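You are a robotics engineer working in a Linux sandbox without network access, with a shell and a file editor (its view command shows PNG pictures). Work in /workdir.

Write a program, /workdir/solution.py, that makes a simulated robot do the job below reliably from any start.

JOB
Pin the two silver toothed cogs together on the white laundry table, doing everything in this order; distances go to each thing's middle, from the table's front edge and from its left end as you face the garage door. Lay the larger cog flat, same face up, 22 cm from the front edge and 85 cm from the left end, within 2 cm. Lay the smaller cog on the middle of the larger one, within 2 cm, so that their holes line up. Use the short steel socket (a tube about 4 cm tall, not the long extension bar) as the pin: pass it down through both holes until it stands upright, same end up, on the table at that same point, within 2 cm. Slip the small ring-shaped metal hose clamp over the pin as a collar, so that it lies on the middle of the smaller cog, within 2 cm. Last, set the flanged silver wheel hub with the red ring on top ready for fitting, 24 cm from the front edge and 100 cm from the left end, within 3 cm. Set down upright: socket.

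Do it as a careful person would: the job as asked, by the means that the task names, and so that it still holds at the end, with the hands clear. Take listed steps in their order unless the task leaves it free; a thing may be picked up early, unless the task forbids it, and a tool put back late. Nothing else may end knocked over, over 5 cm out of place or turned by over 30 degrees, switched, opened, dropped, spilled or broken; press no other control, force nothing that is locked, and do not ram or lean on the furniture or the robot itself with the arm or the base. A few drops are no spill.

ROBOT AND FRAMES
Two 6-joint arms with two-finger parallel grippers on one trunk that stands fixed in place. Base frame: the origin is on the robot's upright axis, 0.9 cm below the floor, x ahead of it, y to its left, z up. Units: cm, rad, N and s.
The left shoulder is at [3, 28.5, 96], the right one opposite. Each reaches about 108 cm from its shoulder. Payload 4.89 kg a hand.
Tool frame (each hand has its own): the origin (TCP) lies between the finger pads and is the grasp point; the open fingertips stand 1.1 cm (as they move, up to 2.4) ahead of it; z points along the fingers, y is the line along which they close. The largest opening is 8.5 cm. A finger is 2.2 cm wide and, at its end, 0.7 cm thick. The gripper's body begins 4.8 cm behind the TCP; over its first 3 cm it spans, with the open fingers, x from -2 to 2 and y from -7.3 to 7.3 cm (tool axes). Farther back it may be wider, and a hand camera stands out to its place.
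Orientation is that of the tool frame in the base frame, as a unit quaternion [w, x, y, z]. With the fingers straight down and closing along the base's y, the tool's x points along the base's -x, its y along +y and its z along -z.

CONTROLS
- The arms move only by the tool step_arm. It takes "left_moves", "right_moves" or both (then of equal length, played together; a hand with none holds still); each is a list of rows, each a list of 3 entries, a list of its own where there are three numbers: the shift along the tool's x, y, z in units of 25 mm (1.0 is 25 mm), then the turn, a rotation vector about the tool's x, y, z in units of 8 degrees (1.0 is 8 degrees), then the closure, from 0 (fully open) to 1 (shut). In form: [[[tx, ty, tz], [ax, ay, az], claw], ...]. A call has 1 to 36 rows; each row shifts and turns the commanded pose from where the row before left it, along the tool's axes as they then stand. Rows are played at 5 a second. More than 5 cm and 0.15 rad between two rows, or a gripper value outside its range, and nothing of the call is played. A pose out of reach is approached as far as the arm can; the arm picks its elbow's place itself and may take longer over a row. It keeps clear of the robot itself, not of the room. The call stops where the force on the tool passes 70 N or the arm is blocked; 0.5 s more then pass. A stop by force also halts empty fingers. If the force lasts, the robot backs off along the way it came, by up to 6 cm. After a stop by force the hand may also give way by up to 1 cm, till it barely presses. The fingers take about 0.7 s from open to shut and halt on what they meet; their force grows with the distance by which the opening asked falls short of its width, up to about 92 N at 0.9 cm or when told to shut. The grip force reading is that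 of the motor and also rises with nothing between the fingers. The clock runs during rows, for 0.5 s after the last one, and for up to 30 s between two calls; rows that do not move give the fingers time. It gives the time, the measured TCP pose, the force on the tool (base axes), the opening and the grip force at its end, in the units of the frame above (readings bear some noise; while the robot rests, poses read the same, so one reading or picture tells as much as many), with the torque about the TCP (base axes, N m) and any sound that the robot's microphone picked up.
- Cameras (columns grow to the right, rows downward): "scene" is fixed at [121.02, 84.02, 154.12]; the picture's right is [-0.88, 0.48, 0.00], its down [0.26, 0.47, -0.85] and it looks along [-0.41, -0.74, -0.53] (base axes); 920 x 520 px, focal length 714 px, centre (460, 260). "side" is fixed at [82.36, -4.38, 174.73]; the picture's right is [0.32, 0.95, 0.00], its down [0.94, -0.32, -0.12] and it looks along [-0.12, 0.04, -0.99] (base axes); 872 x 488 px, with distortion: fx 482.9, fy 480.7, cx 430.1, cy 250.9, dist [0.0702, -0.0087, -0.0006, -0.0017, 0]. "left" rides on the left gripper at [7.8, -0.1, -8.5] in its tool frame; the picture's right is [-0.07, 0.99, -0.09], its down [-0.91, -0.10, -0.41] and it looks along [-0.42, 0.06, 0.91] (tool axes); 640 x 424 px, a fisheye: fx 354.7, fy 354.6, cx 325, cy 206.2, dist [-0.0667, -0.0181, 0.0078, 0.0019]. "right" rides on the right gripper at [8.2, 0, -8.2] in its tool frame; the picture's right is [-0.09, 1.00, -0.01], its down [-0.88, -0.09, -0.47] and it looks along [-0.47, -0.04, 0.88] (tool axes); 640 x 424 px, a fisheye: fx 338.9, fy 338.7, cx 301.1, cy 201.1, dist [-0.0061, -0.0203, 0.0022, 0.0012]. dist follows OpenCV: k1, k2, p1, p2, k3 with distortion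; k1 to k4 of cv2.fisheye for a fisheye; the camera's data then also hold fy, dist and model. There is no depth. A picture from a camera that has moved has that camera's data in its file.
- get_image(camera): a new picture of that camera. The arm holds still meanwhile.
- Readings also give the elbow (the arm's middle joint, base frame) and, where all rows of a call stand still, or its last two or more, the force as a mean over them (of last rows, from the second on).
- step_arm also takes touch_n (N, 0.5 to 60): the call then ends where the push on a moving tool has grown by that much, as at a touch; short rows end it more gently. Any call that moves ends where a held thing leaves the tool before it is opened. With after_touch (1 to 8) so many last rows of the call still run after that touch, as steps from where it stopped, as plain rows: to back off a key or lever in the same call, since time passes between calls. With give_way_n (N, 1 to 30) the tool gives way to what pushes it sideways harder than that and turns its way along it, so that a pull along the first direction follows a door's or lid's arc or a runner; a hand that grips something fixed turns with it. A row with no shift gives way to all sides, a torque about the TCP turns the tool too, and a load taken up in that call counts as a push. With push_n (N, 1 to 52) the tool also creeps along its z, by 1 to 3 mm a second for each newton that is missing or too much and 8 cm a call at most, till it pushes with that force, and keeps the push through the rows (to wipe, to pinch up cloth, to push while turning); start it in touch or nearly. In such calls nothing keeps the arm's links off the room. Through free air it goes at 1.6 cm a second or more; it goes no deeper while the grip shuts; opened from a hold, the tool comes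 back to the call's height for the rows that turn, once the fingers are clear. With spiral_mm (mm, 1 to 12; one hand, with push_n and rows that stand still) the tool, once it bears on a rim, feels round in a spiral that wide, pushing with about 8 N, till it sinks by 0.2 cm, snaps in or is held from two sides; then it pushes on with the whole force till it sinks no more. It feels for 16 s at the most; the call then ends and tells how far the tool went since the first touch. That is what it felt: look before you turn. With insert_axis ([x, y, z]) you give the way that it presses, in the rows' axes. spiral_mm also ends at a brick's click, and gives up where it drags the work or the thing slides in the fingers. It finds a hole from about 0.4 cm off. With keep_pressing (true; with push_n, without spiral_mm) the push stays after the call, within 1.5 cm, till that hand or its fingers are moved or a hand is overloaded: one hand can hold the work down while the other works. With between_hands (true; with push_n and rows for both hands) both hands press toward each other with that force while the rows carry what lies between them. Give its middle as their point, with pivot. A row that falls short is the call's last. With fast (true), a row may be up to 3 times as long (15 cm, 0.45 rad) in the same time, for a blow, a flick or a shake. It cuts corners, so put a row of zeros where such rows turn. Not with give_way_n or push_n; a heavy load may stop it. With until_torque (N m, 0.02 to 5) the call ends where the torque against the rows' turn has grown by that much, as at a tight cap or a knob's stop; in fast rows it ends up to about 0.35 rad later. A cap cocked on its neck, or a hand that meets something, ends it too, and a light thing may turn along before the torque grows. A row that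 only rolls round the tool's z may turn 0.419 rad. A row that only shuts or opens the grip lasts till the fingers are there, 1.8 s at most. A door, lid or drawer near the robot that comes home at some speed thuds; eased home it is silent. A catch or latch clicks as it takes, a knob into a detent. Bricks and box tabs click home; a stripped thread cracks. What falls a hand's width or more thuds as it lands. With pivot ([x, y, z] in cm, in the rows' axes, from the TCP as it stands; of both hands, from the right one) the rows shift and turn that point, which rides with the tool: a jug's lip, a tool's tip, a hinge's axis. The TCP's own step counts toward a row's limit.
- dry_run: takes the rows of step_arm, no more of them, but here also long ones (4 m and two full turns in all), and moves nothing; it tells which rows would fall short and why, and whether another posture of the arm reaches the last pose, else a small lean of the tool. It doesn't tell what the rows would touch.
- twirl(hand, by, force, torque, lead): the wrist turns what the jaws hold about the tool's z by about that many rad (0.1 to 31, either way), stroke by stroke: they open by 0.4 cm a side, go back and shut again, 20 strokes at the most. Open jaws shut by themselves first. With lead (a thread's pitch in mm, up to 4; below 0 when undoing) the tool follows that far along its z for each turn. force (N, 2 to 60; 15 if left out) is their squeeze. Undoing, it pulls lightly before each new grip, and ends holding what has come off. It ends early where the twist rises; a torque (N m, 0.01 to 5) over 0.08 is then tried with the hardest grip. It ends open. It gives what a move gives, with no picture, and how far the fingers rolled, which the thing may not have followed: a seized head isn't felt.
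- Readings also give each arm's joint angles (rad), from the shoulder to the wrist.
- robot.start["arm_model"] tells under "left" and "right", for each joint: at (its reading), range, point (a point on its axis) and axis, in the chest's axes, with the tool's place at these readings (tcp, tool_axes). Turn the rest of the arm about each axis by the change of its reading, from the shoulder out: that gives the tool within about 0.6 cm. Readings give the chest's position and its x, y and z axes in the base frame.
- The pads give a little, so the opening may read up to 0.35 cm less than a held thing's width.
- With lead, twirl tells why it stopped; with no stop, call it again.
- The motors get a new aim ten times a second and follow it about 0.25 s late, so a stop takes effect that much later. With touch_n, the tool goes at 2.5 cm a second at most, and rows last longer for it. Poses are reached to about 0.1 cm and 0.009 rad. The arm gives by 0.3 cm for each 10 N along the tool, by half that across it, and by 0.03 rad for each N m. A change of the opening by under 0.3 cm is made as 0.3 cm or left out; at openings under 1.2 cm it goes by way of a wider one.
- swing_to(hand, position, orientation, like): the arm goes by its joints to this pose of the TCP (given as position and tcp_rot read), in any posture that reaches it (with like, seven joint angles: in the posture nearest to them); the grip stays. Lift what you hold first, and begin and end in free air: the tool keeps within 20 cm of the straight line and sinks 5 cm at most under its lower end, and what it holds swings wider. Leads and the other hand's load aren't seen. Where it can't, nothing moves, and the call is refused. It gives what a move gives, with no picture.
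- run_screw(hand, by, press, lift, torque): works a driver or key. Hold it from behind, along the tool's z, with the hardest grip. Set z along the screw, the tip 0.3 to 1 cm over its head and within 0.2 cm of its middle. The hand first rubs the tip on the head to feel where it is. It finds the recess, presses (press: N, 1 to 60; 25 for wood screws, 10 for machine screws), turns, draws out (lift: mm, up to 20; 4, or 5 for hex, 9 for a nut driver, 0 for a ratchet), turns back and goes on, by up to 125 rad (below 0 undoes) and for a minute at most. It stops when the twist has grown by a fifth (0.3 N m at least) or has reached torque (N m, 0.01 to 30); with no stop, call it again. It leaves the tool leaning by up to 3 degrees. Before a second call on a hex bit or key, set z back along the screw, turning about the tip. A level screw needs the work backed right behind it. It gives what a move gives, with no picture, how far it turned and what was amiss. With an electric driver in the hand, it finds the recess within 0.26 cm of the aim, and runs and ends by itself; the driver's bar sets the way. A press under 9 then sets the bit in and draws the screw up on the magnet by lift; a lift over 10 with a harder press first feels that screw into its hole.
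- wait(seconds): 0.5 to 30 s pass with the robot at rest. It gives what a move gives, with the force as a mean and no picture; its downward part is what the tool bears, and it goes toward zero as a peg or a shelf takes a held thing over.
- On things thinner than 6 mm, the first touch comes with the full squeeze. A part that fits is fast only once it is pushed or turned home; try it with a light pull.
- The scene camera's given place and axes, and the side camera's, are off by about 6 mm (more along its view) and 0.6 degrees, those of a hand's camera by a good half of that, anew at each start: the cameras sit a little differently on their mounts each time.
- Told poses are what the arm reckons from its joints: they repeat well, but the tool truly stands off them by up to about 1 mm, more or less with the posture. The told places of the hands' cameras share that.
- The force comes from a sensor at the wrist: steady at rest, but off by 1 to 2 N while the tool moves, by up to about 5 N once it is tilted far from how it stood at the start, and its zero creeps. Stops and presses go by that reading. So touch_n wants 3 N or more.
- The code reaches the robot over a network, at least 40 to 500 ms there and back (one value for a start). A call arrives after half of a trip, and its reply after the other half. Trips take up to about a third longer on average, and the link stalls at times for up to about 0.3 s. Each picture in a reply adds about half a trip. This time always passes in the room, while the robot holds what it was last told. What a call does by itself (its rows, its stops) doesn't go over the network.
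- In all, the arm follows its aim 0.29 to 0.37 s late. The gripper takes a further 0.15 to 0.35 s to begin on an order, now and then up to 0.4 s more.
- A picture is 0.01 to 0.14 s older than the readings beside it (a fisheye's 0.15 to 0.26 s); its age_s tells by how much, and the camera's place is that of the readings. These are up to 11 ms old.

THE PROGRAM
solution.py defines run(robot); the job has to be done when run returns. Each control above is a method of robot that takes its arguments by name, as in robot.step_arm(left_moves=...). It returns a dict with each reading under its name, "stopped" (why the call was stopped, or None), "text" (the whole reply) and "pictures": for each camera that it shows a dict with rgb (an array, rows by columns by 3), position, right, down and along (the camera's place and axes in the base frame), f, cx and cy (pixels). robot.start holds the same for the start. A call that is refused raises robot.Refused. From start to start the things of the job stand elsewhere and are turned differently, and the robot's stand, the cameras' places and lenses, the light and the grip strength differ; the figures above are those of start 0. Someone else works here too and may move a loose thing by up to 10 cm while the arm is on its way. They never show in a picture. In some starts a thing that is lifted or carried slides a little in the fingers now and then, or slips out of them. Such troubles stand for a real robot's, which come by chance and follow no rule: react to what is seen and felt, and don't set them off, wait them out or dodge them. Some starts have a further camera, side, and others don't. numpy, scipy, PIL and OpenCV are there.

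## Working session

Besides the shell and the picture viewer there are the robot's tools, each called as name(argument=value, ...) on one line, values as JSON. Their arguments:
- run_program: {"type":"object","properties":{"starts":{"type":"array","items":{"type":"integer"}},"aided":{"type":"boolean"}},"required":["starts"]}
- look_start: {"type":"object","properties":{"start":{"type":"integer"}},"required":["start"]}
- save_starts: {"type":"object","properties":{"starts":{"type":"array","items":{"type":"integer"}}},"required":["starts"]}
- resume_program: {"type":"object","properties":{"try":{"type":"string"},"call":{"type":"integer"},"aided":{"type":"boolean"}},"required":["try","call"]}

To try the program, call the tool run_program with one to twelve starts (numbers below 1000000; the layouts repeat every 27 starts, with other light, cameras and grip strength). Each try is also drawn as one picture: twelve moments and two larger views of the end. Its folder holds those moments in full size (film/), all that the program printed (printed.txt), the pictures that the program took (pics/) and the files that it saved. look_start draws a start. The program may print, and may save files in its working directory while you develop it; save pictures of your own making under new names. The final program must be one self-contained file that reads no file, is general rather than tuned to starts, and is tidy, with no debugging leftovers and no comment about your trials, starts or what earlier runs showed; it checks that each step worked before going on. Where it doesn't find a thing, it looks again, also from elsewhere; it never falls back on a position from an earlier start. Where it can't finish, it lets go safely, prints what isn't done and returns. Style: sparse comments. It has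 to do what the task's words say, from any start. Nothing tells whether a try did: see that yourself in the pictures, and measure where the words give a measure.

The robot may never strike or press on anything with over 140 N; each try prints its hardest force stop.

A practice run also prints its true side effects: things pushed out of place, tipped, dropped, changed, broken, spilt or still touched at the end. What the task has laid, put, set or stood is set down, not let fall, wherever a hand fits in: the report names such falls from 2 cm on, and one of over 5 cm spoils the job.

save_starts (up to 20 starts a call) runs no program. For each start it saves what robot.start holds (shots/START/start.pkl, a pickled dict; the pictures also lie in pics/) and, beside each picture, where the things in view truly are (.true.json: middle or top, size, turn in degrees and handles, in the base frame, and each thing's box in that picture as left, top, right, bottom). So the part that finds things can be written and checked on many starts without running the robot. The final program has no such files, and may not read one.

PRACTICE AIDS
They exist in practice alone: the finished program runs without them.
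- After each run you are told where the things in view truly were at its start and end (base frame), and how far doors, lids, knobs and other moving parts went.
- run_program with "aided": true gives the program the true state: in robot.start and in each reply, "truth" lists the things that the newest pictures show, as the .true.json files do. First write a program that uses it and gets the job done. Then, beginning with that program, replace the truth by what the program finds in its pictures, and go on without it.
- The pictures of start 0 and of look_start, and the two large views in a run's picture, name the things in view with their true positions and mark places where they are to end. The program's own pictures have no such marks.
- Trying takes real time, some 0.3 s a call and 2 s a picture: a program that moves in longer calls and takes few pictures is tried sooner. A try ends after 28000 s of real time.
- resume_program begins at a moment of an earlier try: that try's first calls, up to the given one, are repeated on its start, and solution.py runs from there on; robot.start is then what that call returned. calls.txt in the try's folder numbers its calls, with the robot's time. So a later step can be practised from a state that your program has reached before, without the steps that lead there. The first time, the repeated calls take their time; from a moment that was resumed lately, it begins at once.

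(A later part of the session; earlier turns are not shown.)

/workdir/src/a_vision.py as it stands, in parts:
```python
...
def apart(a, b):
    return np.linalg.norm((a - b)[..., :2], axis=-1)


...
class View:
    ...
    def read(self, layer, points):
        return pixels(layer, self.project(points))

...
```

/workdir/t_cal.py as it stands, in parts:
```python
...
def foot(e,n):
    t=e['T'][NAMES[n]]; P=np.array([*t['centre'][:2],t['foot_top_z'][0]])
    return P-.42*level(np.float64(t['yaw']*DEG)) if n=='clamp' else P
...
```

```bash
cd /workdir && cat src/a_vision.py
```

```text
"""Pins two cogs together with a socket and a hose clamp, then sets the wheel hub beside them.

Lengths are in cm and angles in rad, in the base frame. A thing's place is the middle of its foot.
"""
from dataclasses import dataclass
from functools import cached_property
from itertools import product

import cv2
import numpy as np
from scipy import ndimage
from scipy.optimize import least_squares, minimize
from scipy.spatial.transform import Rotation

DEG = np.pi / 180
UP = np.array([0.0, 0.0, 1.0])


@dataclass(frozen=True)
class Kind:
    name: str
    radius: float
    height: float
    room: float
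    grip_width: float
    grip_height: float


LARGE = Kind('larger cog', 3.97, 0.9, 4.3, 7.9, 0.15)
SMALL = Kind('smaller cog', 3.17, 0.9, 3.5, 6.3, 0.18)
SOCKET = Kind('socket', 0.8, 3.8, 0.9, 1.73, 2.05)
CLAMP = Kind('hose clamp', 1.5, 1.2, 2.5, 3.3, 0.2)
HUB = Kind('wheel hub', 1.45, 6.25, 3.6, 5.1, 1.8)
COGS = (LARGE, SMALL)
KINDS = (LARGE, SMALL, SOCKET, CLAMP, HUB)
BORE = 1.16
OPEN = 8.53


class Trouble(Exception):
    pass


def rot(vector):
    return cv2.Rodrigues(np.asarray(vector, float))[0]


def rotvec(matrix):
    return Rotation.from_matrix(matrix).as_rotvec()


def level(angle):
    return np.stack([np.cos(angle), np.sin(angle), np.zeros_like(angle, float)], -1)


def spokes(count):
    return level(np.arange(count) * 2 * np.pi / count)


def apart(a, b):
    return np.linalg.norm((a - b)[..., :2], axis=-1)


def grid(centre, half, step):
    ticks = np.arange(-round(half / step), round(half / step) + 1) * step
    x, y = np.meshgrid(ticks, ticks, indexing='ij')
    return centre + np.stack([x, y, 0 * x], -1)


class View:
    """A picture and its camera; mount is the camera's shift and turn against its told place."""

    def __init__(self, picture, mount=np.zeros(6)):
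        self.picture = picture
        self.focal = np.array([picture['f'], picture.get('fy', picture['f'])])
        self.centre = np.array([picture['cx'], picture['cy']])
        self.dist = picture.get('dist', np.zeros(5))
        self.fisheye = picture.get('model') == 'fisheye'
        self.remount(mount)
        rgb = cv2.GaussianBlur(np.asarray(picture['rgb'], np.float32), (0, 0), 0.8)
        self.rgb = rgb / np.percentile(rgb[::4, ::4], 65, axis=(0, 1)).astype(np.float32)
        self.gray = self.rgb.mean(2)
        self.red = (self.rgb[..., 0] - self.rgb[..., 1:].max(2)) / (self.rgb[..., 0] + 0.2)
        self.usable = np.ones(self.gray.shape, np.float32)
        if self.fisheye:
            rows, columns = np.indices(self.gray.shape)
            off_axis = np.hypot(columns - self.centre[0], rows - self.centre[1]) / self.focal[0]
            rim = (off_axis > 0.75) & (self.gray < 0.06)
            self.usable[ndimage.binary_dilation(rim, iterations=8) & (off_axis > 0.85)] = 0

    def remount(self, mount):
        told = np.array([self.picture[axis] for axis in ('right', 'down', 'along')]).T
        self.eye = self.picture['position'] + told @ mount[:3]
        self.axes = told @ rot(mount[3:])

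    def project(self, points):
        x, y, z = np.moveaxis((points - self.eye) @ self.axes, -1, 0)
        k = self.dist
        if self.fisheye:
            r = np.hypot(x, y) + 1e-9
            angle = np.minimum(np.arctan2(r, z), 1.4)
            s = angle * angle
            scale = angle * (1 + s * (k[0] + s * (k[1] + s * (k[2] + s * k[3])))) / r
            u, v = x * scale, y * scale
        else:
            u, v = np.clip([x, y] / np.maximum(z, 1e-3), -1.5, 1.5)
            s = u * u + v * v
            scale = 1 + s * (k[0] + s * (k[1] + s * k[4]))
            u, v = (u * scale + 2 * k[2] * u * v + k[3] * (s + 2 * u * u),
                    v * scale + 2 * k[3] * u * v + k[2] * (s + 2 * v * v))
        return np.stack([u, v], -1) * self.focal + self.centre

    def hide(self, centres, radii):
        sizes = 1.15 * self.focal[0] * radii / np.linalg.norm(centres - self.eye, axis=1) + 12
        for at, size in zip(self.project(centres), sizes):
            cv2.circle(self.usable, (int(at[0]), int(at[1])), int(size), 0, -1)

    def read(self, layer, points):
        return pixels(layer, self.project(points))

    def sees(self, points):
        return pixels(self.usable, self.project(points), 'constant') > 0.99

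    def across(self, points, tangents):
        """Pixels of an outline and its unit normals there, which point to the tangents' right."""
        at = self.project(points)
        along = self.project(points + 0.01 * tangents) - at
        return at, along[..., ::-1] * [-1, 1] / (np.linalg.norm(along, axis=-1, keepdims=True) + 1e-12)

    def contrast(self, points, tangents, reach=1.0, layer=None):
        layer = self.gray if layer is None else layer
        at, normal = self.across(points, tangents)
        return pixels(layer, at + reach * normal) - pixels(layer, at - reach * normal)

    @cached_property
    def edges(self):
        """Sharp edges as complex numbers of size up to 1, at twice the angle of their normals."""
        light = np.sqrt(self.gray + 0.04)
        down, right = np.gradient(light - cv2.GaussianBlur(light, (0, 0), 4))
        slope = right + 1j * down
        return ndimage.gaussian_filter(slope ** 2 / (np.abs(slope) + 1e-6) / (np.abs(slope) + 0.015), 0.9)

    def agreement(self, points, tangents):
        at, normal = self.across(points, tangents)
        return (pixels(self.edges, at, 'constant') * (normal @ [1, -1j]) ** 2).real.mean(-1)


def pixels(layer, at, mode='nearest'):
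    return ndimage.map_coordinates(layer, [at[..., 1], at[..., 0]], order=1, mode=mode)


def circle(centres, radius, count=72, axes=np.eye(3)):
    """Points and tangents; seen from above, the contrast across them is outside minus inside."""
    out = spokes(count)
    return centres[..., None, :] + radius * out @ axes.T, np.cross(UP, out) @ axes.T


def climb(score, start, steps):
    start = np.asarray(start, float)
    simplex = np.vstack([start, start + np.diag(steps)])
    best = minimize(lambda x: -score(x), start, method='Nelder-Mead',
                    options=dict(initial_simplex=simplex, xatol=2e-3, fatol=1e-4))
    return best.x, -best.fun


def rim_score(view, kind, tops, scale=1.0, reach=1.0, count=72):
    """How much of a dark disc's outline (the hub: of its red ring) shows at these places, up to 1."""
    outline = circle(tops, kind.radius * scale, count)
    if kind is HUB:
        inner = circle(tops, 0.55 * kind.radius * scale, count)
        return (np.tanh(-view.contrast(*outline, reach + 1, view.red) / 0.15).mean(-1)
                + np.tanh(view.contrast(*inner, reach + 1, view.red) / 0.15).mean(-1)) / 2
    return np.tanh(view.contrast(*outline, reach) / (0.15 + 0.1 * reach)).mean(-1)


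def fit_rim(view, kind, guess, half=2.0):
    """Place, size against the usual one, and score of a thing seen from about straight above."""
    top = guess + kind.height * UP
    step = 0.007 * np.linalg.norm(view.eye - top)
    tops = grid(top, half, step).reshape(-1, 3)
    top = tops[np.argmax(rim_score(view, kind, tops, reach=4.0, count=40))]
    x = [0, 0, 1]
    for reach in (3.0, 1.2):
        x, score = climb(lambda x: rim_score(view, kind, top + [x[0], x[1], 0], x[2], reach, 160),
                         x, [0.05, 0.05, 0.02])
    return top + [x[0], x[1], -kind.height], x[2], score


def calibrate(sightings, kind):
    """A hand camera's mount, a thing's place and the worst miss in pixels, from (view, place, size) in many poses."""
    rims = [view.across(*circle(place + kind.height * UP, kind.radius * size, 8)) for view, place, size in sightings]
    size_weight = 1.0 if kind in COGS else 0.05

    def misses(x):
        rows = []
        for (view, _, _), (at, normal) in zip(sightings, rims):
            view.remount(x[:6])
            model = view.project(circle(x[6:9] + kind.height * UP, x[9], 8)[0])
            miss = ((model - at) * normal).sum(1) + x[10]
            rows.append(miss - (1 - size_weight) * miss.mean())
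        return np.concatenate(rows)

    def residuals(x):
        return np.r_[misses(x) / 0.4, x[:3] / 0.3, x[3:6] / 0.006, (x[9] / kind.radius - 1) / 0.02, x[10] / 0.2]

    start = np.r_[np.zeros(6), sightings[-1][1], kind.radius, 0]
    x = least_squares(residuals, start, x_scale='jac').x
    calibrate.x = x  # DEV
    return x[:6], x[6:9], np.abs(misses(x)).max()


def outline(kind, toward_eye):
    """Points and tangents of the edges that show of an upright thing, from its foot."""
    outer, inner = {SOCKET: (0.82, 0.6), CLAMP: (1.6, 1.45)}.get(kind, (kind.radius, BORE))
    slope = toward_eye * [1, 1, 0] / toward_eye[2]
    parts = [circle(kind.height * UP, radius, 48) for radius in (outer, inner)]
    for radius, side in ((outer, 1), (inner, -1)):
        points, tangents = circle(np.zeros(3), radius, 48)
        at_top = points * (1 - kind.height / toward_eye[2]) + slope * kind.height
        shows = (side * (apart(at_top, 0) - radius) > 0.08) & (side * points @ slope > 0)
        parts.append((points[shows], tangents[shows]))
    return [np.concatenate(part) for part in zip(*parts)]


def fit_outline(view, kind, guess, half):
    """Place and score of an upright thing by its edges, whatever lies behind it."""
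    points, tangents = outline(kind, view.eye - guess)
    places = grid(guess, half, 0.1).reshape(-1, 3)
    place = places[view.agreement(places[:, None] + points, tangents).argmax()]
    points, tangents = outline(kind, view.eye - place)
    x, score = climb(lambda x: view.agreement(place + [*x, 0] + points, tangents), [0, 0], [0.05, 0.05])
    return place + [*x, 0], score


def housing_angle(view, place):
    """The direction from the hose clamp's ring to its screw housing, and the score for it."""
    long, short = np.linspace(-0.7, 0.7, 12), np.linspace(1.7, 2.3, 6)
    box = [(2.38, y, 0, 1) for y in long] + [(x, y, 1, 0) for x in short for y in (-0.85, 0.85)]
    box += [(x, 1.35, 1, 0) for x in short[:4]] + [(2.15, y, 0, 1) for y in (1.0, 1.1, 1.2, 1.3)]
    x, y, dx, dy = np.array(box).T[..., None]
    angles = np.arange(0, 360, 1.5) * DEG
    out, side = level(angles)[:, None], level(angles + np.pi / 2)[:, None]
    scores = view.agreement(place + 1.05 * UP + x * out + y * side, dx * out + dy * side)
    scores = ndimage.gaussian_filter1d(scores, 1.5, mode='wrap')
    return angles[scores.argmax()], scores.max()


def tip_ahead(width):
    return np.interp(width, [0, 1.7, 4.2, 6.4, OPEN], [2.38, 2.38, 2.18, 1.75, 1.07])


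def finger_balls(width):
    """The fingers and the palm as balls in the tool frame: centres and radii."""
    tip, half = tip_ahead(width), width / 2
    side = [(x, half + 0.4, tip - 0.5, 0.55) for x in (-0.6, 0.6)]
    side += [(x, half + 0.7, tip - back, 0.8) for x in (-0.45, 0.45) for back in (1.5, 2.7)]
    side += [(0, half + 1.1, tip - 4.3, 1.5), (0, half * 0.75 + 2.4, tip - 5.7, 1.8),
             (0, half * 0.3 + 4.2, -6.3, 1.9), (0, 1.8, -7.2, 2.2)]
    balls = np.vstack([side, np.array(side) * [1, -1, 1, 1]])
    return balls[:, :3], balls[:, 3]


def blob_map(view, kind, cells):
    """For each cell of a grid on the table, how much the view looks like that thing there; NaN if unseen."""
    step = cells[1, 0, 0] - cells[0, 0, 0]
    tops = cells + kind.height * UP
    flat = view.read(-view.red if kind is HUB else np.minimum(view.gray, 1.3), tops)
    flat = cv2.GaussianBlur(flat, (0, 0), (0.08 + 0.03 * kind.radius) / step)

    def shifted(by):
        move = np.array([[1, 0, -by[1] / step], [0, 1, -by[0] / step]])
        return cv2.warpAffine(flat, move, flat.shape[::-1], borderMode=cv2.BORDER_REPLICATE)

    if kind is HUB:
        inner, outer, unit, worst = 1.1, 2.2, 0.15, 6
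    elif kind in COGS:
        inner, outer, unit, worst = kind.radius - 0.35, kind.radius + 0.9, 0.5, 10
    else:
        inner, outer, unit, worst = kind.radius - 0.55, kind.radius + 0.6, 0.35, 10
    steps = np.sort([np.tanh((shifted(outer * d) - shifted(inner * d)) / unit) for d in spokes(16)], axis=0)
    return np.where(view.sees(tops), steps[:worst].mean(0), np.nan)


def candidates(views, kind, cells, allowed=True, count=4):
    """The likeliest places of a thing, by all views together, as (score, place)."""
    maps = np.array([blob_map(view, kind, cells) for view in views])
    score = np.nansum(np.maximum(maps, 0), axis=0) / (0.3 * np.isfinite(maps).sum(0) + 0.7 * len(views)) * allowed
    found = []
    for _ in range(count):
        best = np.unravel_index(score.argmax(), score.shape)
        found.append((score[best], cells[best]))
        score[apart(cells, cells[best]) < kind.radius + 2] = 0
    return found


def first_guess(views):
    """Rough places of the hub and the cogs, at the table height where the views agree best."""
    def at_height(z, centre, half):
        cells = grid(np.array([*centre[:2], z]), half, 0.5)
        options = [candidates(views, kind, cells, count=5) for kind in (LARGE, SMALL, HUB)]
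        groups = [(sum(score for score, _ in group), [place for _, place in group]) for group in product(*options)]
        return max(((score * all(6 < apart(places[k], places[k - 1]) < 60 for k in range(3)), places)
                    for score, places in groups), key=lambda found: found[0])

    _, places = max((at_height(z, [60, 0], 110) for z in np.arange(68, 86, 2.5)), key=lambda found: found[0])
    centre = np.mean(places, axis=0)
    return max((at_height(centre[2] + dz, centre, 40) for dz in np.arange(-2, 2.1, 0.5)), key=lambda found: found[0])


def edge_marks(views, centre, half=100, step=0.4):
    """Places, directions and weights of the pictures' edges, laid onto the table's plane."""
    cells = grid(centre, half, step)
    marks = []
    for view in views:
        at = view.project(cells).astype(np.float32)
        flat = cv2.GaussianBlur(cv2.remap(view.rgb, at, None, cv2.INTER_LINEAR), (0, 0), 0.7)
        dx, dy = np.gradient(flat, axis=(0, 1))
        doubled = sum(part * cv2.GaussianBlur(layer.sum(2), (0, 0), 1.5)
                      for part, layer in ((1, dx * dx - dy * dy), (2j, dx * dy)))
        strength = np.sqrt(np.abs(doubled) / 3)
        steep = apart(cells, view.eye) < 2 * (view.eye[2] - centre[2])
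        keep = (strength > 0.007) & (strength > 0.6 * ndimage.maximum_filter(strength, 7))
        keep &= ndimage.binary_erosion(view.sees(cells), iterations=6) & steep
        marks.append((cells[keep], np.angle(doubled[keep]) / 2, np.tanh(strength[keep] / 0.02)))
    return [np.concatenate(part) for part in zip(*marks)]


def line_votes(marks, normal, start, end, along=None):
    """Edge length square to the angle normal, for each cm from start to end in that direction (or along)."""
    places, angles, weights = marks
    weights = weights * np.exp(-(np.sin(angles - normal) / 0.1) ** 2)
    offsets = places @ level(normal if along is None else along)
    votes, bins = np.histogram(offsets, np.arange(start, max(end, start + 2)), weights=weights)
    return bins[:-1] + 0.5, ndimage.gaussian_filter1d(votes, 0.8) * 0.16


def front_edge(marks, places):
    """The angle that points into the table, and how far along it the front edge lies."""
    centre = np.mean(places, axis=0)
    lines = []
    for inward in np.arctan2(centre[1], centre[0]) + np.arange(-60, 60, 0.5) * DEG:
        nearest = np.min(places @ level(inward))
        offsets, votes = line_votes(marks, inward, nearest - 35, nearest + 3)
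        lines.append((votes.max(), inward, offsets[votes.argmax()]))
    return max(lines)


def left_end(marks, inward, front, centre):
    """How far to the left a line runs back from the front edge, with no front edge beyond it."""
    left = inward + np.pi / 2
    depth = marks[0] @ level(inward) - front
    start = centre @ level(left) + 30
    offsets, votes = line_votes([m[(depth > 0) & (depth < 55)] for m in marks], left, start, start + 110)
    _, rim = line_votes([m[np.abs(depth) < 2] for m in marks], inward, start, start + 110, along=left)
    beyond = np.array([rim[k + 3:k + 28].sum() for k in range(len(rim))])
    votes = votes - beyond / 2
    return votes.max(), offsets[votes.argmax()]


def edge_offset(view, spot, outward, bevel=1.2):
    """How far outward of spot the table's rounded edge ends, or None."""
    out, along = level(outward), level(outward + np.pi / 2)
    offsets = np.arange(-3.5, 3.5, 0.05)
    points = spot + offsets[:, None, None] * out + np.arange(-10, 10, 0.1)[:, None] * along
    seen = view.sees(points).all(0).reshape(10, -1).all(1)
    if seen.sum() < 3:
        return None
    strips = cv2.remap(view.rgb, view.project(points).astype(np.float32), None, cv2.INTER_LINEAR)
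    strips = strips.reshape(len(offsets), 10, -1, 3).mean(2)[:, seen]
    slope = np.linalg.norm(ndimage.gaussian_filter1d(strips, 1.5, axis=0, order=1), axis=2)
    profile = np.sqrt(slope).mean(1) ** 2
    floor = np.median(profile)
    peaks = (profile == ndimage.maximum_filter1d(profile, 13)) & (profile > max(2.5 * floor, 0.3 * profile.max()))
    peaks &= offsets < offsets[profile.argmax()] + 1.6 * bevel
    if not peaks.any():
        return None
    offset = offsets[peaks][-1]
    slant = max(0.0, np.arctan2(offset - (view.eye - spot) @ out, view.eye[2] - spot[2]))
    return offset + bevel * (1 - np.tan(np.pi / 4 - slant / 2))
```

```bash
cd /workdir && for f in lib.py mont.py t_cal.py t.py t2.py t_first.py t_edge.py t_out.py; do echo "#### $f"; cat $f; done; ls runs
```

```text
#### lib.py
import pickle, json, glob, os, numpy as np
def load(i):
    d=pickle.load(open(f'/workdir/shots/{i}/start.pkl','rb'))
    T={}
    for f in glob.glob(f'/workdir/shots/{i}/pics/*.true.json'):
        for t in json.load(open(f))['things']:
            T[t['name']]=t
    return d,T
def ids(): return sorted(int(x) for x in os.listdir('/workdir/shots'))
import cv2
def log(run):
    L=pickle.load(open(f'/workdir/runs/{run}/log.pkl','rb'))
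    T={}
    for e in L:
        e['pic']['rgb']=cv2.imdecode(e['pic']['rgb'],1)
        for t in e.get('truth') or []: T[t['name']]=t
        e['T']=dict(T)
    return L
def runs(pre): return sorted((os.path.basename(p) for q in pre for p in glob.glob(f'/workdir/runs/{q}*')),key=lambda s:(s[:3],int(s.split('start')[1])))
NAMES=dict(large='large greasy cog',small='small greasy cog',socket='ten mm socket',clamp='hose clamp',hub='wheel hub')
#### mont.py
from lib import *
import cv2,sys
def mont(ims,cols,w=None):
    h=max(i.shape[0] for i in ims); W=max(i.shape[1] for i in ims)
    rows=(len(ims)+cols-1)//cols
    M=np.zeros((rows*h,cols*W,3),np.uint8)
    for k,i in enumerate(ims):
        if i.ndim==2: i=np.dstack([i]*3)
        M[k//cols*h:k//cols*h+i.shape[0],k%cols*W:k%cols*W+i.shape[1]]=i
    return M
def save(n,M): cv2.imwrite('/workdir/pics/'+n,M[...,::-1] if M.ndim==3 else M)
def lab(im,s):
    im=np.ascontiguousarray(im).copy(); cv2.putText(im,str(s),(4,16),0,0.55,(255,255,0),2); return im
#### t_cal.py
import sys; sys.path.insert(0,'src')
from a_vision import *; from lib import *
np.set_printoptions(precision=2,suppress=True,linewidth=220)
K=dict(large=LARGE,small=SMALL,socket=SOCKET,clamp=CLAMP,hub=HUB)
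def foot(e,n):
    t=e['T'][NAMES[n]]; P=np.array([*t['centre'][:2],t['foot_top_z'][0]])
    return P-.42*level(np.float64(t['yaw']*DEG)) if n=='clamp' else P
if __name__=='__main__':
  M={}
  for r in runs(['005','006']):
    L=log(r); S=[]
    for e in L:
        if e['tag']=='cal':
            v=View(e['pic']); p,s,sc=fit_rim(v,LARGE,foot(e,'large')); S.append((v,p,s)); tr=foot(e,'large')
    m,p,res=calibrate(S,LARGE); M[r]=m
    o=[]
    E={e['tag']:e for e in L}
    for n in ('small','socket','clamp','hub'):
        e=E['top '+NAMES[n]]; f=foot(e,n); q,s,sc=fit_rim(View(e['pic'],m),K[n],np.r_[f[:2],p[2]]); o.append(np.r_[(q-f)[:2],s,sc])
    print(r[9:],m[:3],m[3:]/DEG,p-tr,calibrate.x[9:],round(max(res),2),*o)
  pickle.dump(M,open('mounts.pkl','wb'))
#### t.py
from t_cal import *; from mont import *
def over(v,P,rad,pts,size=240,g=1):
    u=v.project(P); s=rad*v.focal[0]/np.linalg.norm(P-v.eye); k=size/2/s
    im=cv2.warpAffine(v.picture['rgb'],np.array([[k,0,size/2-k*u[0]],[0,k,size/2-k*u[1]]]),(size,size),flags=cv2.INTER_CUBIC)
    im=(255*(im/255)**g).astype(np.uint8)
    for q in (v.project(pts.reshape(-1,3))-u)*k+size/2:
        x,y=np.round(q).astype(int)
        if 0<=x<size and 0<=y<size: im[y:y+2,x:x+2]=(0,255,0)
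    return im
if __name__=='__main__':
  ims=[]
  for r in ('005_start0','006_start1','006_start16'):
    for e in log(r):
        if e['tag']=='cal':
            v=View(e['pic']); p,s,sc=fit_rim(v,LARGE,foot(e,'large'))
            ims.append(lab(over(v,p+.9*UP,5.5,circle(p+.9*UP,s*3.97)[0]),f'{s:.2f} {sc:.2f}'))
  save('m.png',mont(ims,8))
#### t2.py
from t_cal import *; from mont import *
def table(e):
    tb=e['T']['laundry table']; a=np.float64((tb['yaw']+90)*DEG); n=level(a); l=level(a+np.pi/2); c=np.array(tb['top'])
    return c-37*n+85*l,n,l
if __name__=='__main__':
  ims=[]
  for r in ('005_start4','006_start2','006_start16','006_start8','006_start14'):
    L=log(r); c,n,l=table(L[0])
    for e,k in ((L[0],0),(L[3],0),(L[7],0),(L[4],1),(L[5],1)):
        v=View(e['pic']); u,w=np.meshgrid(np.linspace(-20,20,380),np.linspace(-4,4,161))
        P=c-85*l+u[...,None]*l+w[...,None]*n if k==0 else c+18*n+u[...,None]*n-w[...,None]*l
        im=cv2.remap(e['pic']['rgb'],v.project(P).astype(np.float32),None,cv2.INTER_CUBIC); im[80,::8]=(255,0,0); im[::20,:6]=0; ims.append(lab(im,r[9:]+e['side']))
  save('m.png',mont(ims,5))
#### t_first.py
from t_cal import *
import time
def sv(d,n):
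    v=View(d['pictures'][n])
    if n in('left','right'):
        c,r=finger_balls(OPEN); R=Rotation.from_quat(np.roll(d[n+'_tcp_rot'],-1)).as_matrix(); v.hide(d[n+'_position']+c@R.T,r)
    return v
if __name__=='__main__':
  for i in ids():
    d,T=load(i); t=time.time(); o=[]
    for cams in (('scene','left','right'),('scene','left','right','side')):
        sc,P=first_guess([sv(d,n) for n in cams])
        o+=[sc,P[0][2]-T['laundry table']['top'][2]]+[apart(p,np.array(T[NAMES[n]]['centre'])) for p,n in zip(P,('large','small','hub'))]
    if max(o[2:5]+o[7:])>2.5 or i<2: print(i,np.array(o),round(time.time()-t,1))
#### t_edge.py
from t2 import *
import time
def mv(e,m=np.zeros(6)):
    v=View(e['pic'],m)
    if 'R' in e:
        c,r=finger_balls(e['width']); v.hide(e['p']+c@e['R'].T,r)
    return v
if __name__=='__main__':
  for r in runs(['005','006']):
    L=log(r); c,n,l=table(L[0]); t=time.time()
    F={k:foot(L[7],k) for k in K}
    V=[mv(e) for e in L if e['tag']=='over' or e['side']=='scene']
    P=np.array([F[k] for k in('large','small','hub')]); ce=P.mean(0)
    v,a,o=front_edge(edge_marks(V,ce,70),P)
    g=c-85*l
    C=[mv(e) for e in L if e['tag']=='corner']
    v2,o2=left_end(edge_marks(C,ce+70*l,70),a,o,ce)
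    out=[v,(a-np.arctan2(n[1],n[0]))/DEG,o-g@level(a),v2,left_end.second,o2-(c+20*n)@level(a+np.pi/2)]
    eo=[edge_offset(x,g,a+np.pi) for x in V[1:]]+[edge_offset(x,c+14*n,a+np.pi/2) for x in C]
    cells=grid(ce,45,.25); ok=(cells@n>c@n+1)&(cells@n<c@n+58); s=[]
    for k in('hub','large','small','clamp','socket'):
        f=candidates(V,K[k],cells,ok); ok=ok&(apart(cells,F[k])>K[k].room+1.2); s.append(f'{k} {f[0][0]:.2f}/{f[1][0]:.2f} {apart(f[0][1],F[k]):.1f}')
    print(r[9:],np.array(out),np.array(eo,float),*s)
#### t_out.py
from t_edge import *; from t import over
M=pickle.load(open('mounts.pkl','rb'))
ims=[]
for r in ['005_start0','005_start4']+[f'006_start{i}' for i in (2,3,8,11,12,9,5)]:
    E={e['tag']:e for e in log(r)}; o=[]
    for tg,n in (('placed','small'),('placed','socket'),('placed','clamp'),('near','large'),('near','small'),('near','socket'),('near','clamp'),('over','small'),('over','socket'),('over','clamp')):
        e=E[tg+' '+NAMES[n]]; v=View(e['pic'],M[r]); f=foot(e,n); p,sc=fit_outline(v,K[n],f,3)
        o.append('%5.2f %5.2f %.2f|'%(*(p-f)[:2],sc)); ims.append(over(v,p+K[n].height/2*UP,max(3,K[n].room+.7),p+outline(K[n],v.eye-p)[0],170))
    e=E['top '+NAMES['clamp']]; v=View(e['pic'],M[r]); p,_,_=fit_rim(v,CLAMP,foot(e,'clamp')); a,sc=housing_angle(v,p)
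    print(r[9:].ljust(2),*o,round((a/DEG-e['T'][NAMES['clamp']]['yaw']+180)%360-180),round(sc,2))
save('m.png',mont(ims[:50],10))
003_start0
004_start0
005_start0
005_start4
005_start6
006_start1
006_start10
006_start11
006_start12
006_start14
006_start16
006_start2
006_start3
006_start5
006_start7
006_start8
006_start9
```

```bash
cd /workdir && time python3 t_cal.py; ls runs/006_start2; cat runs/006_start2/dbg.txt | head -60; tail -5 runs/006_start2/calls.txt
```

```text
calls.txt
dbg.txt
film
film.png
log.pkl
pics
printed.txt
solution.py
corner look 0 (array([ 57.51623484,  41.42600167, 114.51979842]), np.float64(-2.9299113860953754), 0.0)
corner look 0 (array([ 62.81729462,  49.26582027, 109.49828709]), np.float64(-2.7675103974948416), -0.2617993877991494)
over look 0 (array([ 64.94274012,  -8.52626773, 109.67981951]), np.float64(3.4437144894192184), -0.08726646259971647)
over look 0 (array([ 63.3639537 , -28.92601294, 109.67981951]), np.float64(3.1451574274562604), -0.08726646259971647)
cal 200 -15 True 10.038861076626219
cal 170 20 True 17.29952230019775
cal 130 0 True 14.793799576967913
cal 90 0 True 8.981349380441486
cal 50 30 True 10.324137294467704
cal 15 0 True 9.746076317006981
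cal 15 40 True 9.738093931330212
cal 15 25 True 27.052765756284956
large greasy cog tilt 0
  width 7.96 61.2 [0.2 0.7 0.8]
  lifted {'name': 'large greasy cog', 'centre': [73.2, -15.6, 78.3], 'size': [8.0, 8.0, 0.9], 'yaw': -90.0, 'tilt': 0, 'foot_top_z': [77.8, 78.7]} [ 73.3 -15.6  75.9]
  over {'name': 'large greasy cog', 'centre': [79.2, -18.9, 78.3], 'size': [8.0, 8.0, 0.9], 'yaw': -94.0, 'tilt': 0, 'foot_top_z': [77.8, 78.8]} [ 79.30913759 -18.87650755  75.9       ] 7.96
   stopped stopped in row 13 (right hand): the force on the tool changed by as much as was asked; the commanded pose now lies on the row's line, as far along as the tool got [ 79.36 -18.83  77.36] [-0.1  0.9  0.7]
  down [0.05086241 0.04650755 0.03887324]
  placed {'name': 'large greasy cog', 'centre': [79.3, -18.9, 76.3], 'size': [8.0, 8.0, 0.9], 'yaw': -94.0, 'tilt': 0, 'foot_top_z': [75.9, 76.8]} [ 79.30913759 -18.87650755  75.9       ]
small greasy cog tilt 0
  width 6.36 54.9 [-0.4  0.4  1. ]
  lifted {'name': 'small greasy cog', 'centre': [77.9, -5.8, 78.6], 'size': [6.4, 6.4, 0.9], 'yaw': 18.0, 'tilt': 0, 'foot_top_z': [78.1, 79.0]} [77.9 -5.8 75.9]
  over {'name': 'small greasy cog', 'centre': [79.3, -18.9, 78.5], 'size': [6.4, 6.4, 0.9], 'yaw': 9.0, 'tilt': 0, 'foot_top_z': [78.1, 79.0]} [ 79.3 -18.9  76.8] 6.36
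   stopped stopped in row 9 (right hand): the force on the tool changed by as much as was asked; the commanded pose now lies on the row's line, as far along as the tool got [ 79.3  -18.91  78.72] [-0.6  0.5  0.2]
  down [ 0.         -0.01       -0.04954545]
  placed {'name': 'small greasy cog', 'centre': [79.3, -18.9, 77.2], 'size': [6.4, 6.4, 0.9], 'yaw': 9.0, 'tilt': 0, 'foot_top_z': [76.8, 77.7]} [ 79.3 -18.9  76.8]
ten mm socket tilt 5
  width 1.72 57.4 [-0.3  0.2 -0.5]
  lifted {'name': 'ten mm socket', 'centre': [89.1, -4.7, 80.6], 'size': [1.8, 1.7, 3.8], 'yaw': -109.0, 'tilt': 0, 'foot_top_z': [78.7, 82.5]} [89.2 -4.7 75.9]
  over {'name': 'ten mm socket', 'centre': [79.3, -19.0, 80.6], 'size': [1.8, 1.7, 3.8], 'yaw': -116.0, 'tilt': 0, 'foot_top_z': [78.7, 82.5]} [ 79.3 -18.9  75.9] 1.72
   stopped stopped in row 17 (right hand): the force on the tool changed by as much as was asked; the commanded pose now lies on the row's line, as far along as the tool got [ 79.14 -19.06  80.33] [ 0.1 -1.   1. ]
  down [-0.00718475 -0.06265954 -0.0368147 ]
  placed {'name': 'ten mm socket', 'centre': [79.3, -19.0, 77.8], 'size': [1.8, 1.7, 3.8], 'yaw': -116.0, 'tilt': 0, 'foot_top_z': [75.9, 79.7]} [ 79.3 -18.9  75.9]
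hose clamp tilt 0
  width 4.12 70.9 [-0.3  1.1  0.9]
  lifted {'name': 'hose clamp', 'centre': [70.7, -30.4, 81.0], 'size': [4.1, 3.3, 1.2], 'yaw': 127.0, 'tilt': 0, 'foot_top_z': [80.4, 81.6]} [ 70.7 -30.4  75.9]
  over {'name': 'hose clamp', 'centre': [79.0, -18.6, 81.0], 'size': [4.1, 3.3, 1.2], 'yaw': 123.0, 'tilt': 0, 'foot_top_z': [80.3, 81.6]} [ 79.05871067 -18.62015864  77.7       ] 4.12
   stopped stopped in row 16 (right hand): the force on the tool changed by as much as was asked; the commanded pose now lies on the row's line, as far along as the tool got [ 79.07 -18.6   80.14] [-0.6  0.8  0.8]
  down [ 0.01128933  0.02015864 -0.006     ]
  placed {'name': 'hose clamp', 'centre': [79.1, -18.6, 78.3], 'size': [4.1, 3.3, 1.2], 'yaw': 123.0, 'tilt': 0, 'foot_top_z': [77.7, 78.9]} [ 79.05871067 -18.62015864  77.7       ]
wheel hub tilt 0
  width 5.08 54.4 [-0.4  0.7  2.6]
  lifted {'name': 'wheel hub', 'centre': [88.5, -15.7, 80.4], 'size': [7.2, 7.2, 5.2], 'yaw': -94.0, 'tilt': 0, 'foot_top_z': [77.8, 83.0]} [ 88.5 -15.7  75.9]
  over {'name': 'wheel hub', 'centre': [80.8, -34.0, 80.4], 'size': [7.2, 7.2, 5.2], 'yaw': -106.0, 'tilt': 0, 'foot_top_z': [77.8, 83.0]} [ 80.7844268  -33.93716895  75.9       ] 5.08
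   stopped stopped in row 12 (right hand): the force on the tool changed by as much as was asked; the commanded pose now lies on the row's line, as far along as the tool got [ 80.8  -33.94  79.75] [-0.2 -0.1 -1.8]
  down [ 0.0155732  -0.00283105  0.04590909]
  placed {'name': 'wheel hub', 'centre': [80.8, -33.9, 78.5], 'size': [7.2, 7.2, 5.2], 'yaw': -106.0, 'tilt': 0, 'foot_top_z': [75.9, 81.1]} [ 80.7844268  -33.93716895  75.9       ]
139 150.1 s step_arm
140 151.7 s step_arm
141 152.8 s step_arm
142 154.3 s step_arm
143 154.4 s get_imageTraceback (most recent call last):
  File "/workdir/t_cal.py", line 20, in <module>
    print(r[9:],m[:3],m[3:]/DEG,p-tr,calibrate.x[9:],round(max(res),2),*o)
                                                           ~~~^^^^^
TypeError: 'numpy.float64' object is not iterable

real	0m1.041s
user	0m1.124s
sys	0m0.116s
```

View /workdir/pics/m.png

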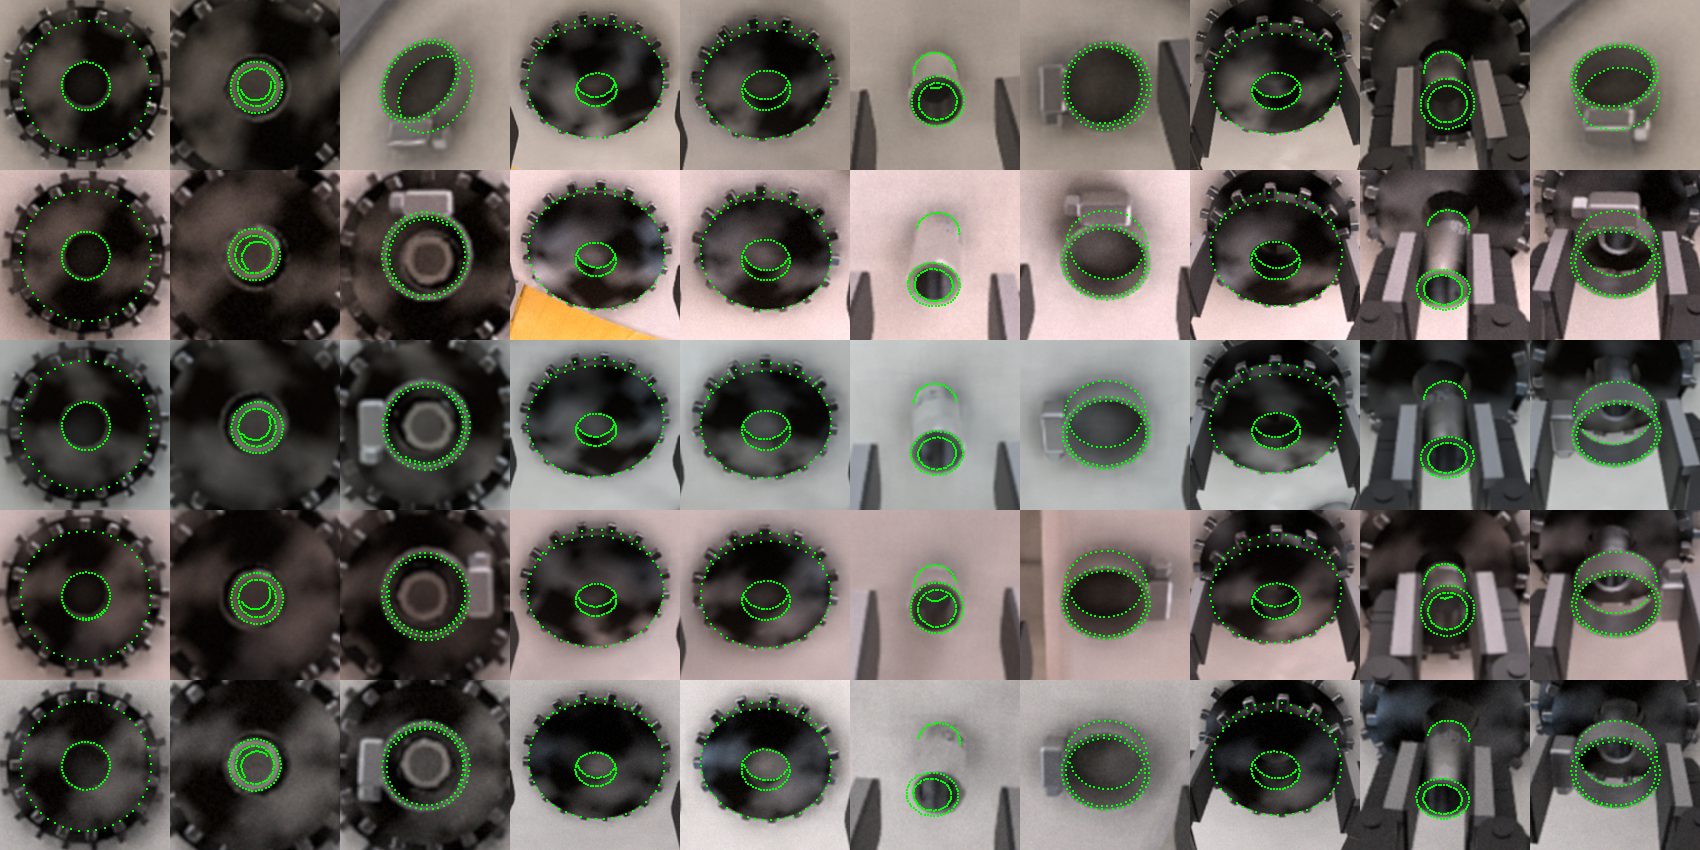

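View /workdir/start0/pics/000_scene.png

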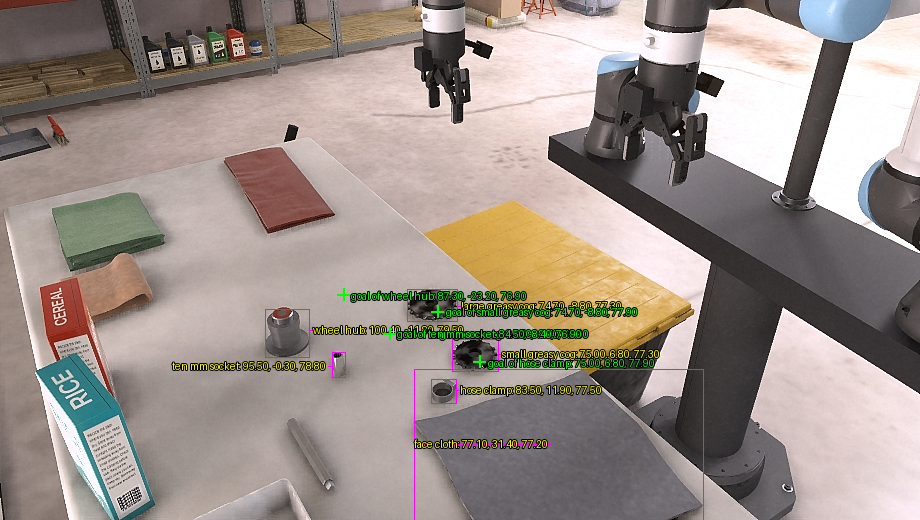

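```bash
cd /workdir && python3 - <<'E'
import re
s=open('t_cal.py').read()
s=s.replace("S.append((v,p,s)); tr=foot(e,'large')","tr=foot(e,'large')\n            if apart(v.eye,tr)<0.33*(v.eye[2]-tr[2]): S.append((v,p,s))")
s=s.replace("round(max(res),2)","len(S),round(res,2)").replace("pickle.dump(M,open('mounts.pkl','wb'))","pickle.dump(M,open('mounts2.pkl','wb'))")
open('t_cal.py','w').write(s)
E
time python3 t_cal.py
```

```text
0 [-0.05  0.08 -0.02] [ 0.14  0.73 -0.08] [-0.03 -0.08 -0.19] [ 3.99 -0.03] 4 0.32 [-0.04 -0.01  1.01  0.63] [ 0.01 -0.1   0.98  0.65] [-0.21  0.08  0.95  0.63] [ 0.   -0.03  0.99  0.99]
4 [-0.    0.09 -0.39] [-0.06 -0.02 -0.29] [-0.01  0.    0.06] [3.95 0.03] 4 0.15 [-0.03  0.01  1.    0.58] [-0.03 -0.04  0.99  0.66] [0.05 0.08 1.   0.6 ] [-0.05 -0.    0.98  0.99]
6 [-0.  0. -0.] [ 0. -0. -0.] [ 0.32 -0.17  0.19] [3.97 0.  ] 1 0.0 [-0.9   0.16  1.1   0.42] [-1.94  2.08  0.68  0.42] [ 1.54 -0.42  1.05  0.04] [-0.33  0.18  0.96  0.99]
1 [ 0.69  0.76 -0.09] [ 0.65 -0.04 -1.98] [ 0.13 -0.01 -0.87] [ 4.27 -1.03] 4 3.17 [-0.02 -0.15  1.05  0.57] [-0.05 -0.33  0.81  0.6 ] [-0.21 -0.05  1.06  0.48] [-0.2  -0.13  1.03  0.99]
2 [-0.27  0.06 -0.33] [ 0.2   0.32 -0.33] [-0.12 -0.03  0.06] [3.93 0.1 ] 4 0.32 [-0.03  0.11  0.99  0.59] [-0.02  0.14  0.97  0.63] [-0.03 -0.02  1.01  0.51] [0.02 0.09 0.97 0.99]
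3 [-0.28 -0.18 -0.25] [-0.16  0.13 -0.32] [-0.21  0.07  0.48] [3.95 0.03] 4 0.13 [-0.25  0.28  1.    0.58] [0.02 0.3  0.99 0.66] [-0.33  0.07  1.01  0.64] [0.15 0.19 0.98 0.98]
5 [-0.04  0.03 -0.05] [ 0.16 -0.04 -0.06] [-0.03 -0.07  0.31] [ 3.99 -0.07] 4 0.17 [-0.01 -0.01  1.01  0.61] [0.02 0.01 0.99 0.65] [-0.03  0.    1.02  0.56] [ 0.06 -0.05  0.99  0.99]
7 [0.32 0.06 0.36] [-0.15  0.16 -0.05] [ 0.18 -0.04 -0.24] [ 4.02 -0.05] 3 0.24 [0.04 0.06 1.02 0.56] [0.06 0.12 0.88 0.49] [ 0.03 -0.11  1.    0.48] [ 0.18 -0.21  1.    0.99]
8 [-0.01  0.14 -0.09] [ 0.14 -0.09  0.35] [ 0.04 -0.02 -0.03] [3.93 0.08] 4 0.24 [-0.02  0.01  0.99  0.55] [-0.07  0.13  0.9   0.62] [0.04 0.14 0.97 0.48] [-0.02  0.09  0.97  0.99]
9 [ 0.38  0.2  -0.11] [-0.16  0.15 -0.09] [ 0.08 -0.08  0.13] [3.98 0.04] 3 0.07 [ 0.13 -0.02  1.01  0.62] [ 0.11 -0.06  1.    0.72] [ 0.03 -0.11  1.03  0.59] [ 0.17 -0.14  0.99  0.99]
10 [0.34 0.04 0.04] [ 0.01 -0.15 -0.07] [ 0.15 -0.05 -0.18] [ 3.97 -0.01] 3 0.13 [ 0.2  -0.18  1.    0.63] [ 0.31 -0.12  0.88  0.59] [ 0.22 -0.08  0.99  0.54] [ 0.19 -0.22  0.97  0.99]
11 [ 0.21 -0.04  0.16] [-0.18  0.03 -0.03] [ 0.2 -0.   0.1] [4.03 0.03] 3 0.07 [0.22 0.22 1.01 0.64] [0.44 0.27 0.9  0.54] [ 0.15 -0.1   1.02  0.58] [ 0.31 -0.12  1.    0.99]
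12 [0.18 0.11 0.01] [0.01 0.33 0.1 ] [ 0.02  0.09 -0.32] [3.95 0.08] 4 0.14 [-0.14  0.05  1.    0.63] [-0.16  0.04  0.91  0.56] [-0.1  -0.05  0.96  0.68] [-0.09 -0.01  0.97  0.99]
14 [-0.22  0.09 -0.19] [-0.12  0.25 -0.23] [-0.1   0.08 -0.21] [3.97 0.1 ] 4 0.17 [-0.18 -0.05  1.01  0.63] [-0.17  0.07  1.    0.79] [-0.17 -0.12  1.03  0.63] [-0.19  0.11  0.98  0.99]
16 [ 0.14  0.21 -0.01] [-0.16  0.1  -0.  ] [-0.11 -0.02 -0.16] [3.98 0.01] 2 0.01 [-0.04 -0.01  1.    0.62] [-0.02 -0.12  1.    0.72] [ 0.1  -0.21  1.    0.55] [-0.17 -0.05  0.99  0.99]
real	0m10.790s
user	0m10.803s
sys	0m0.184s
```

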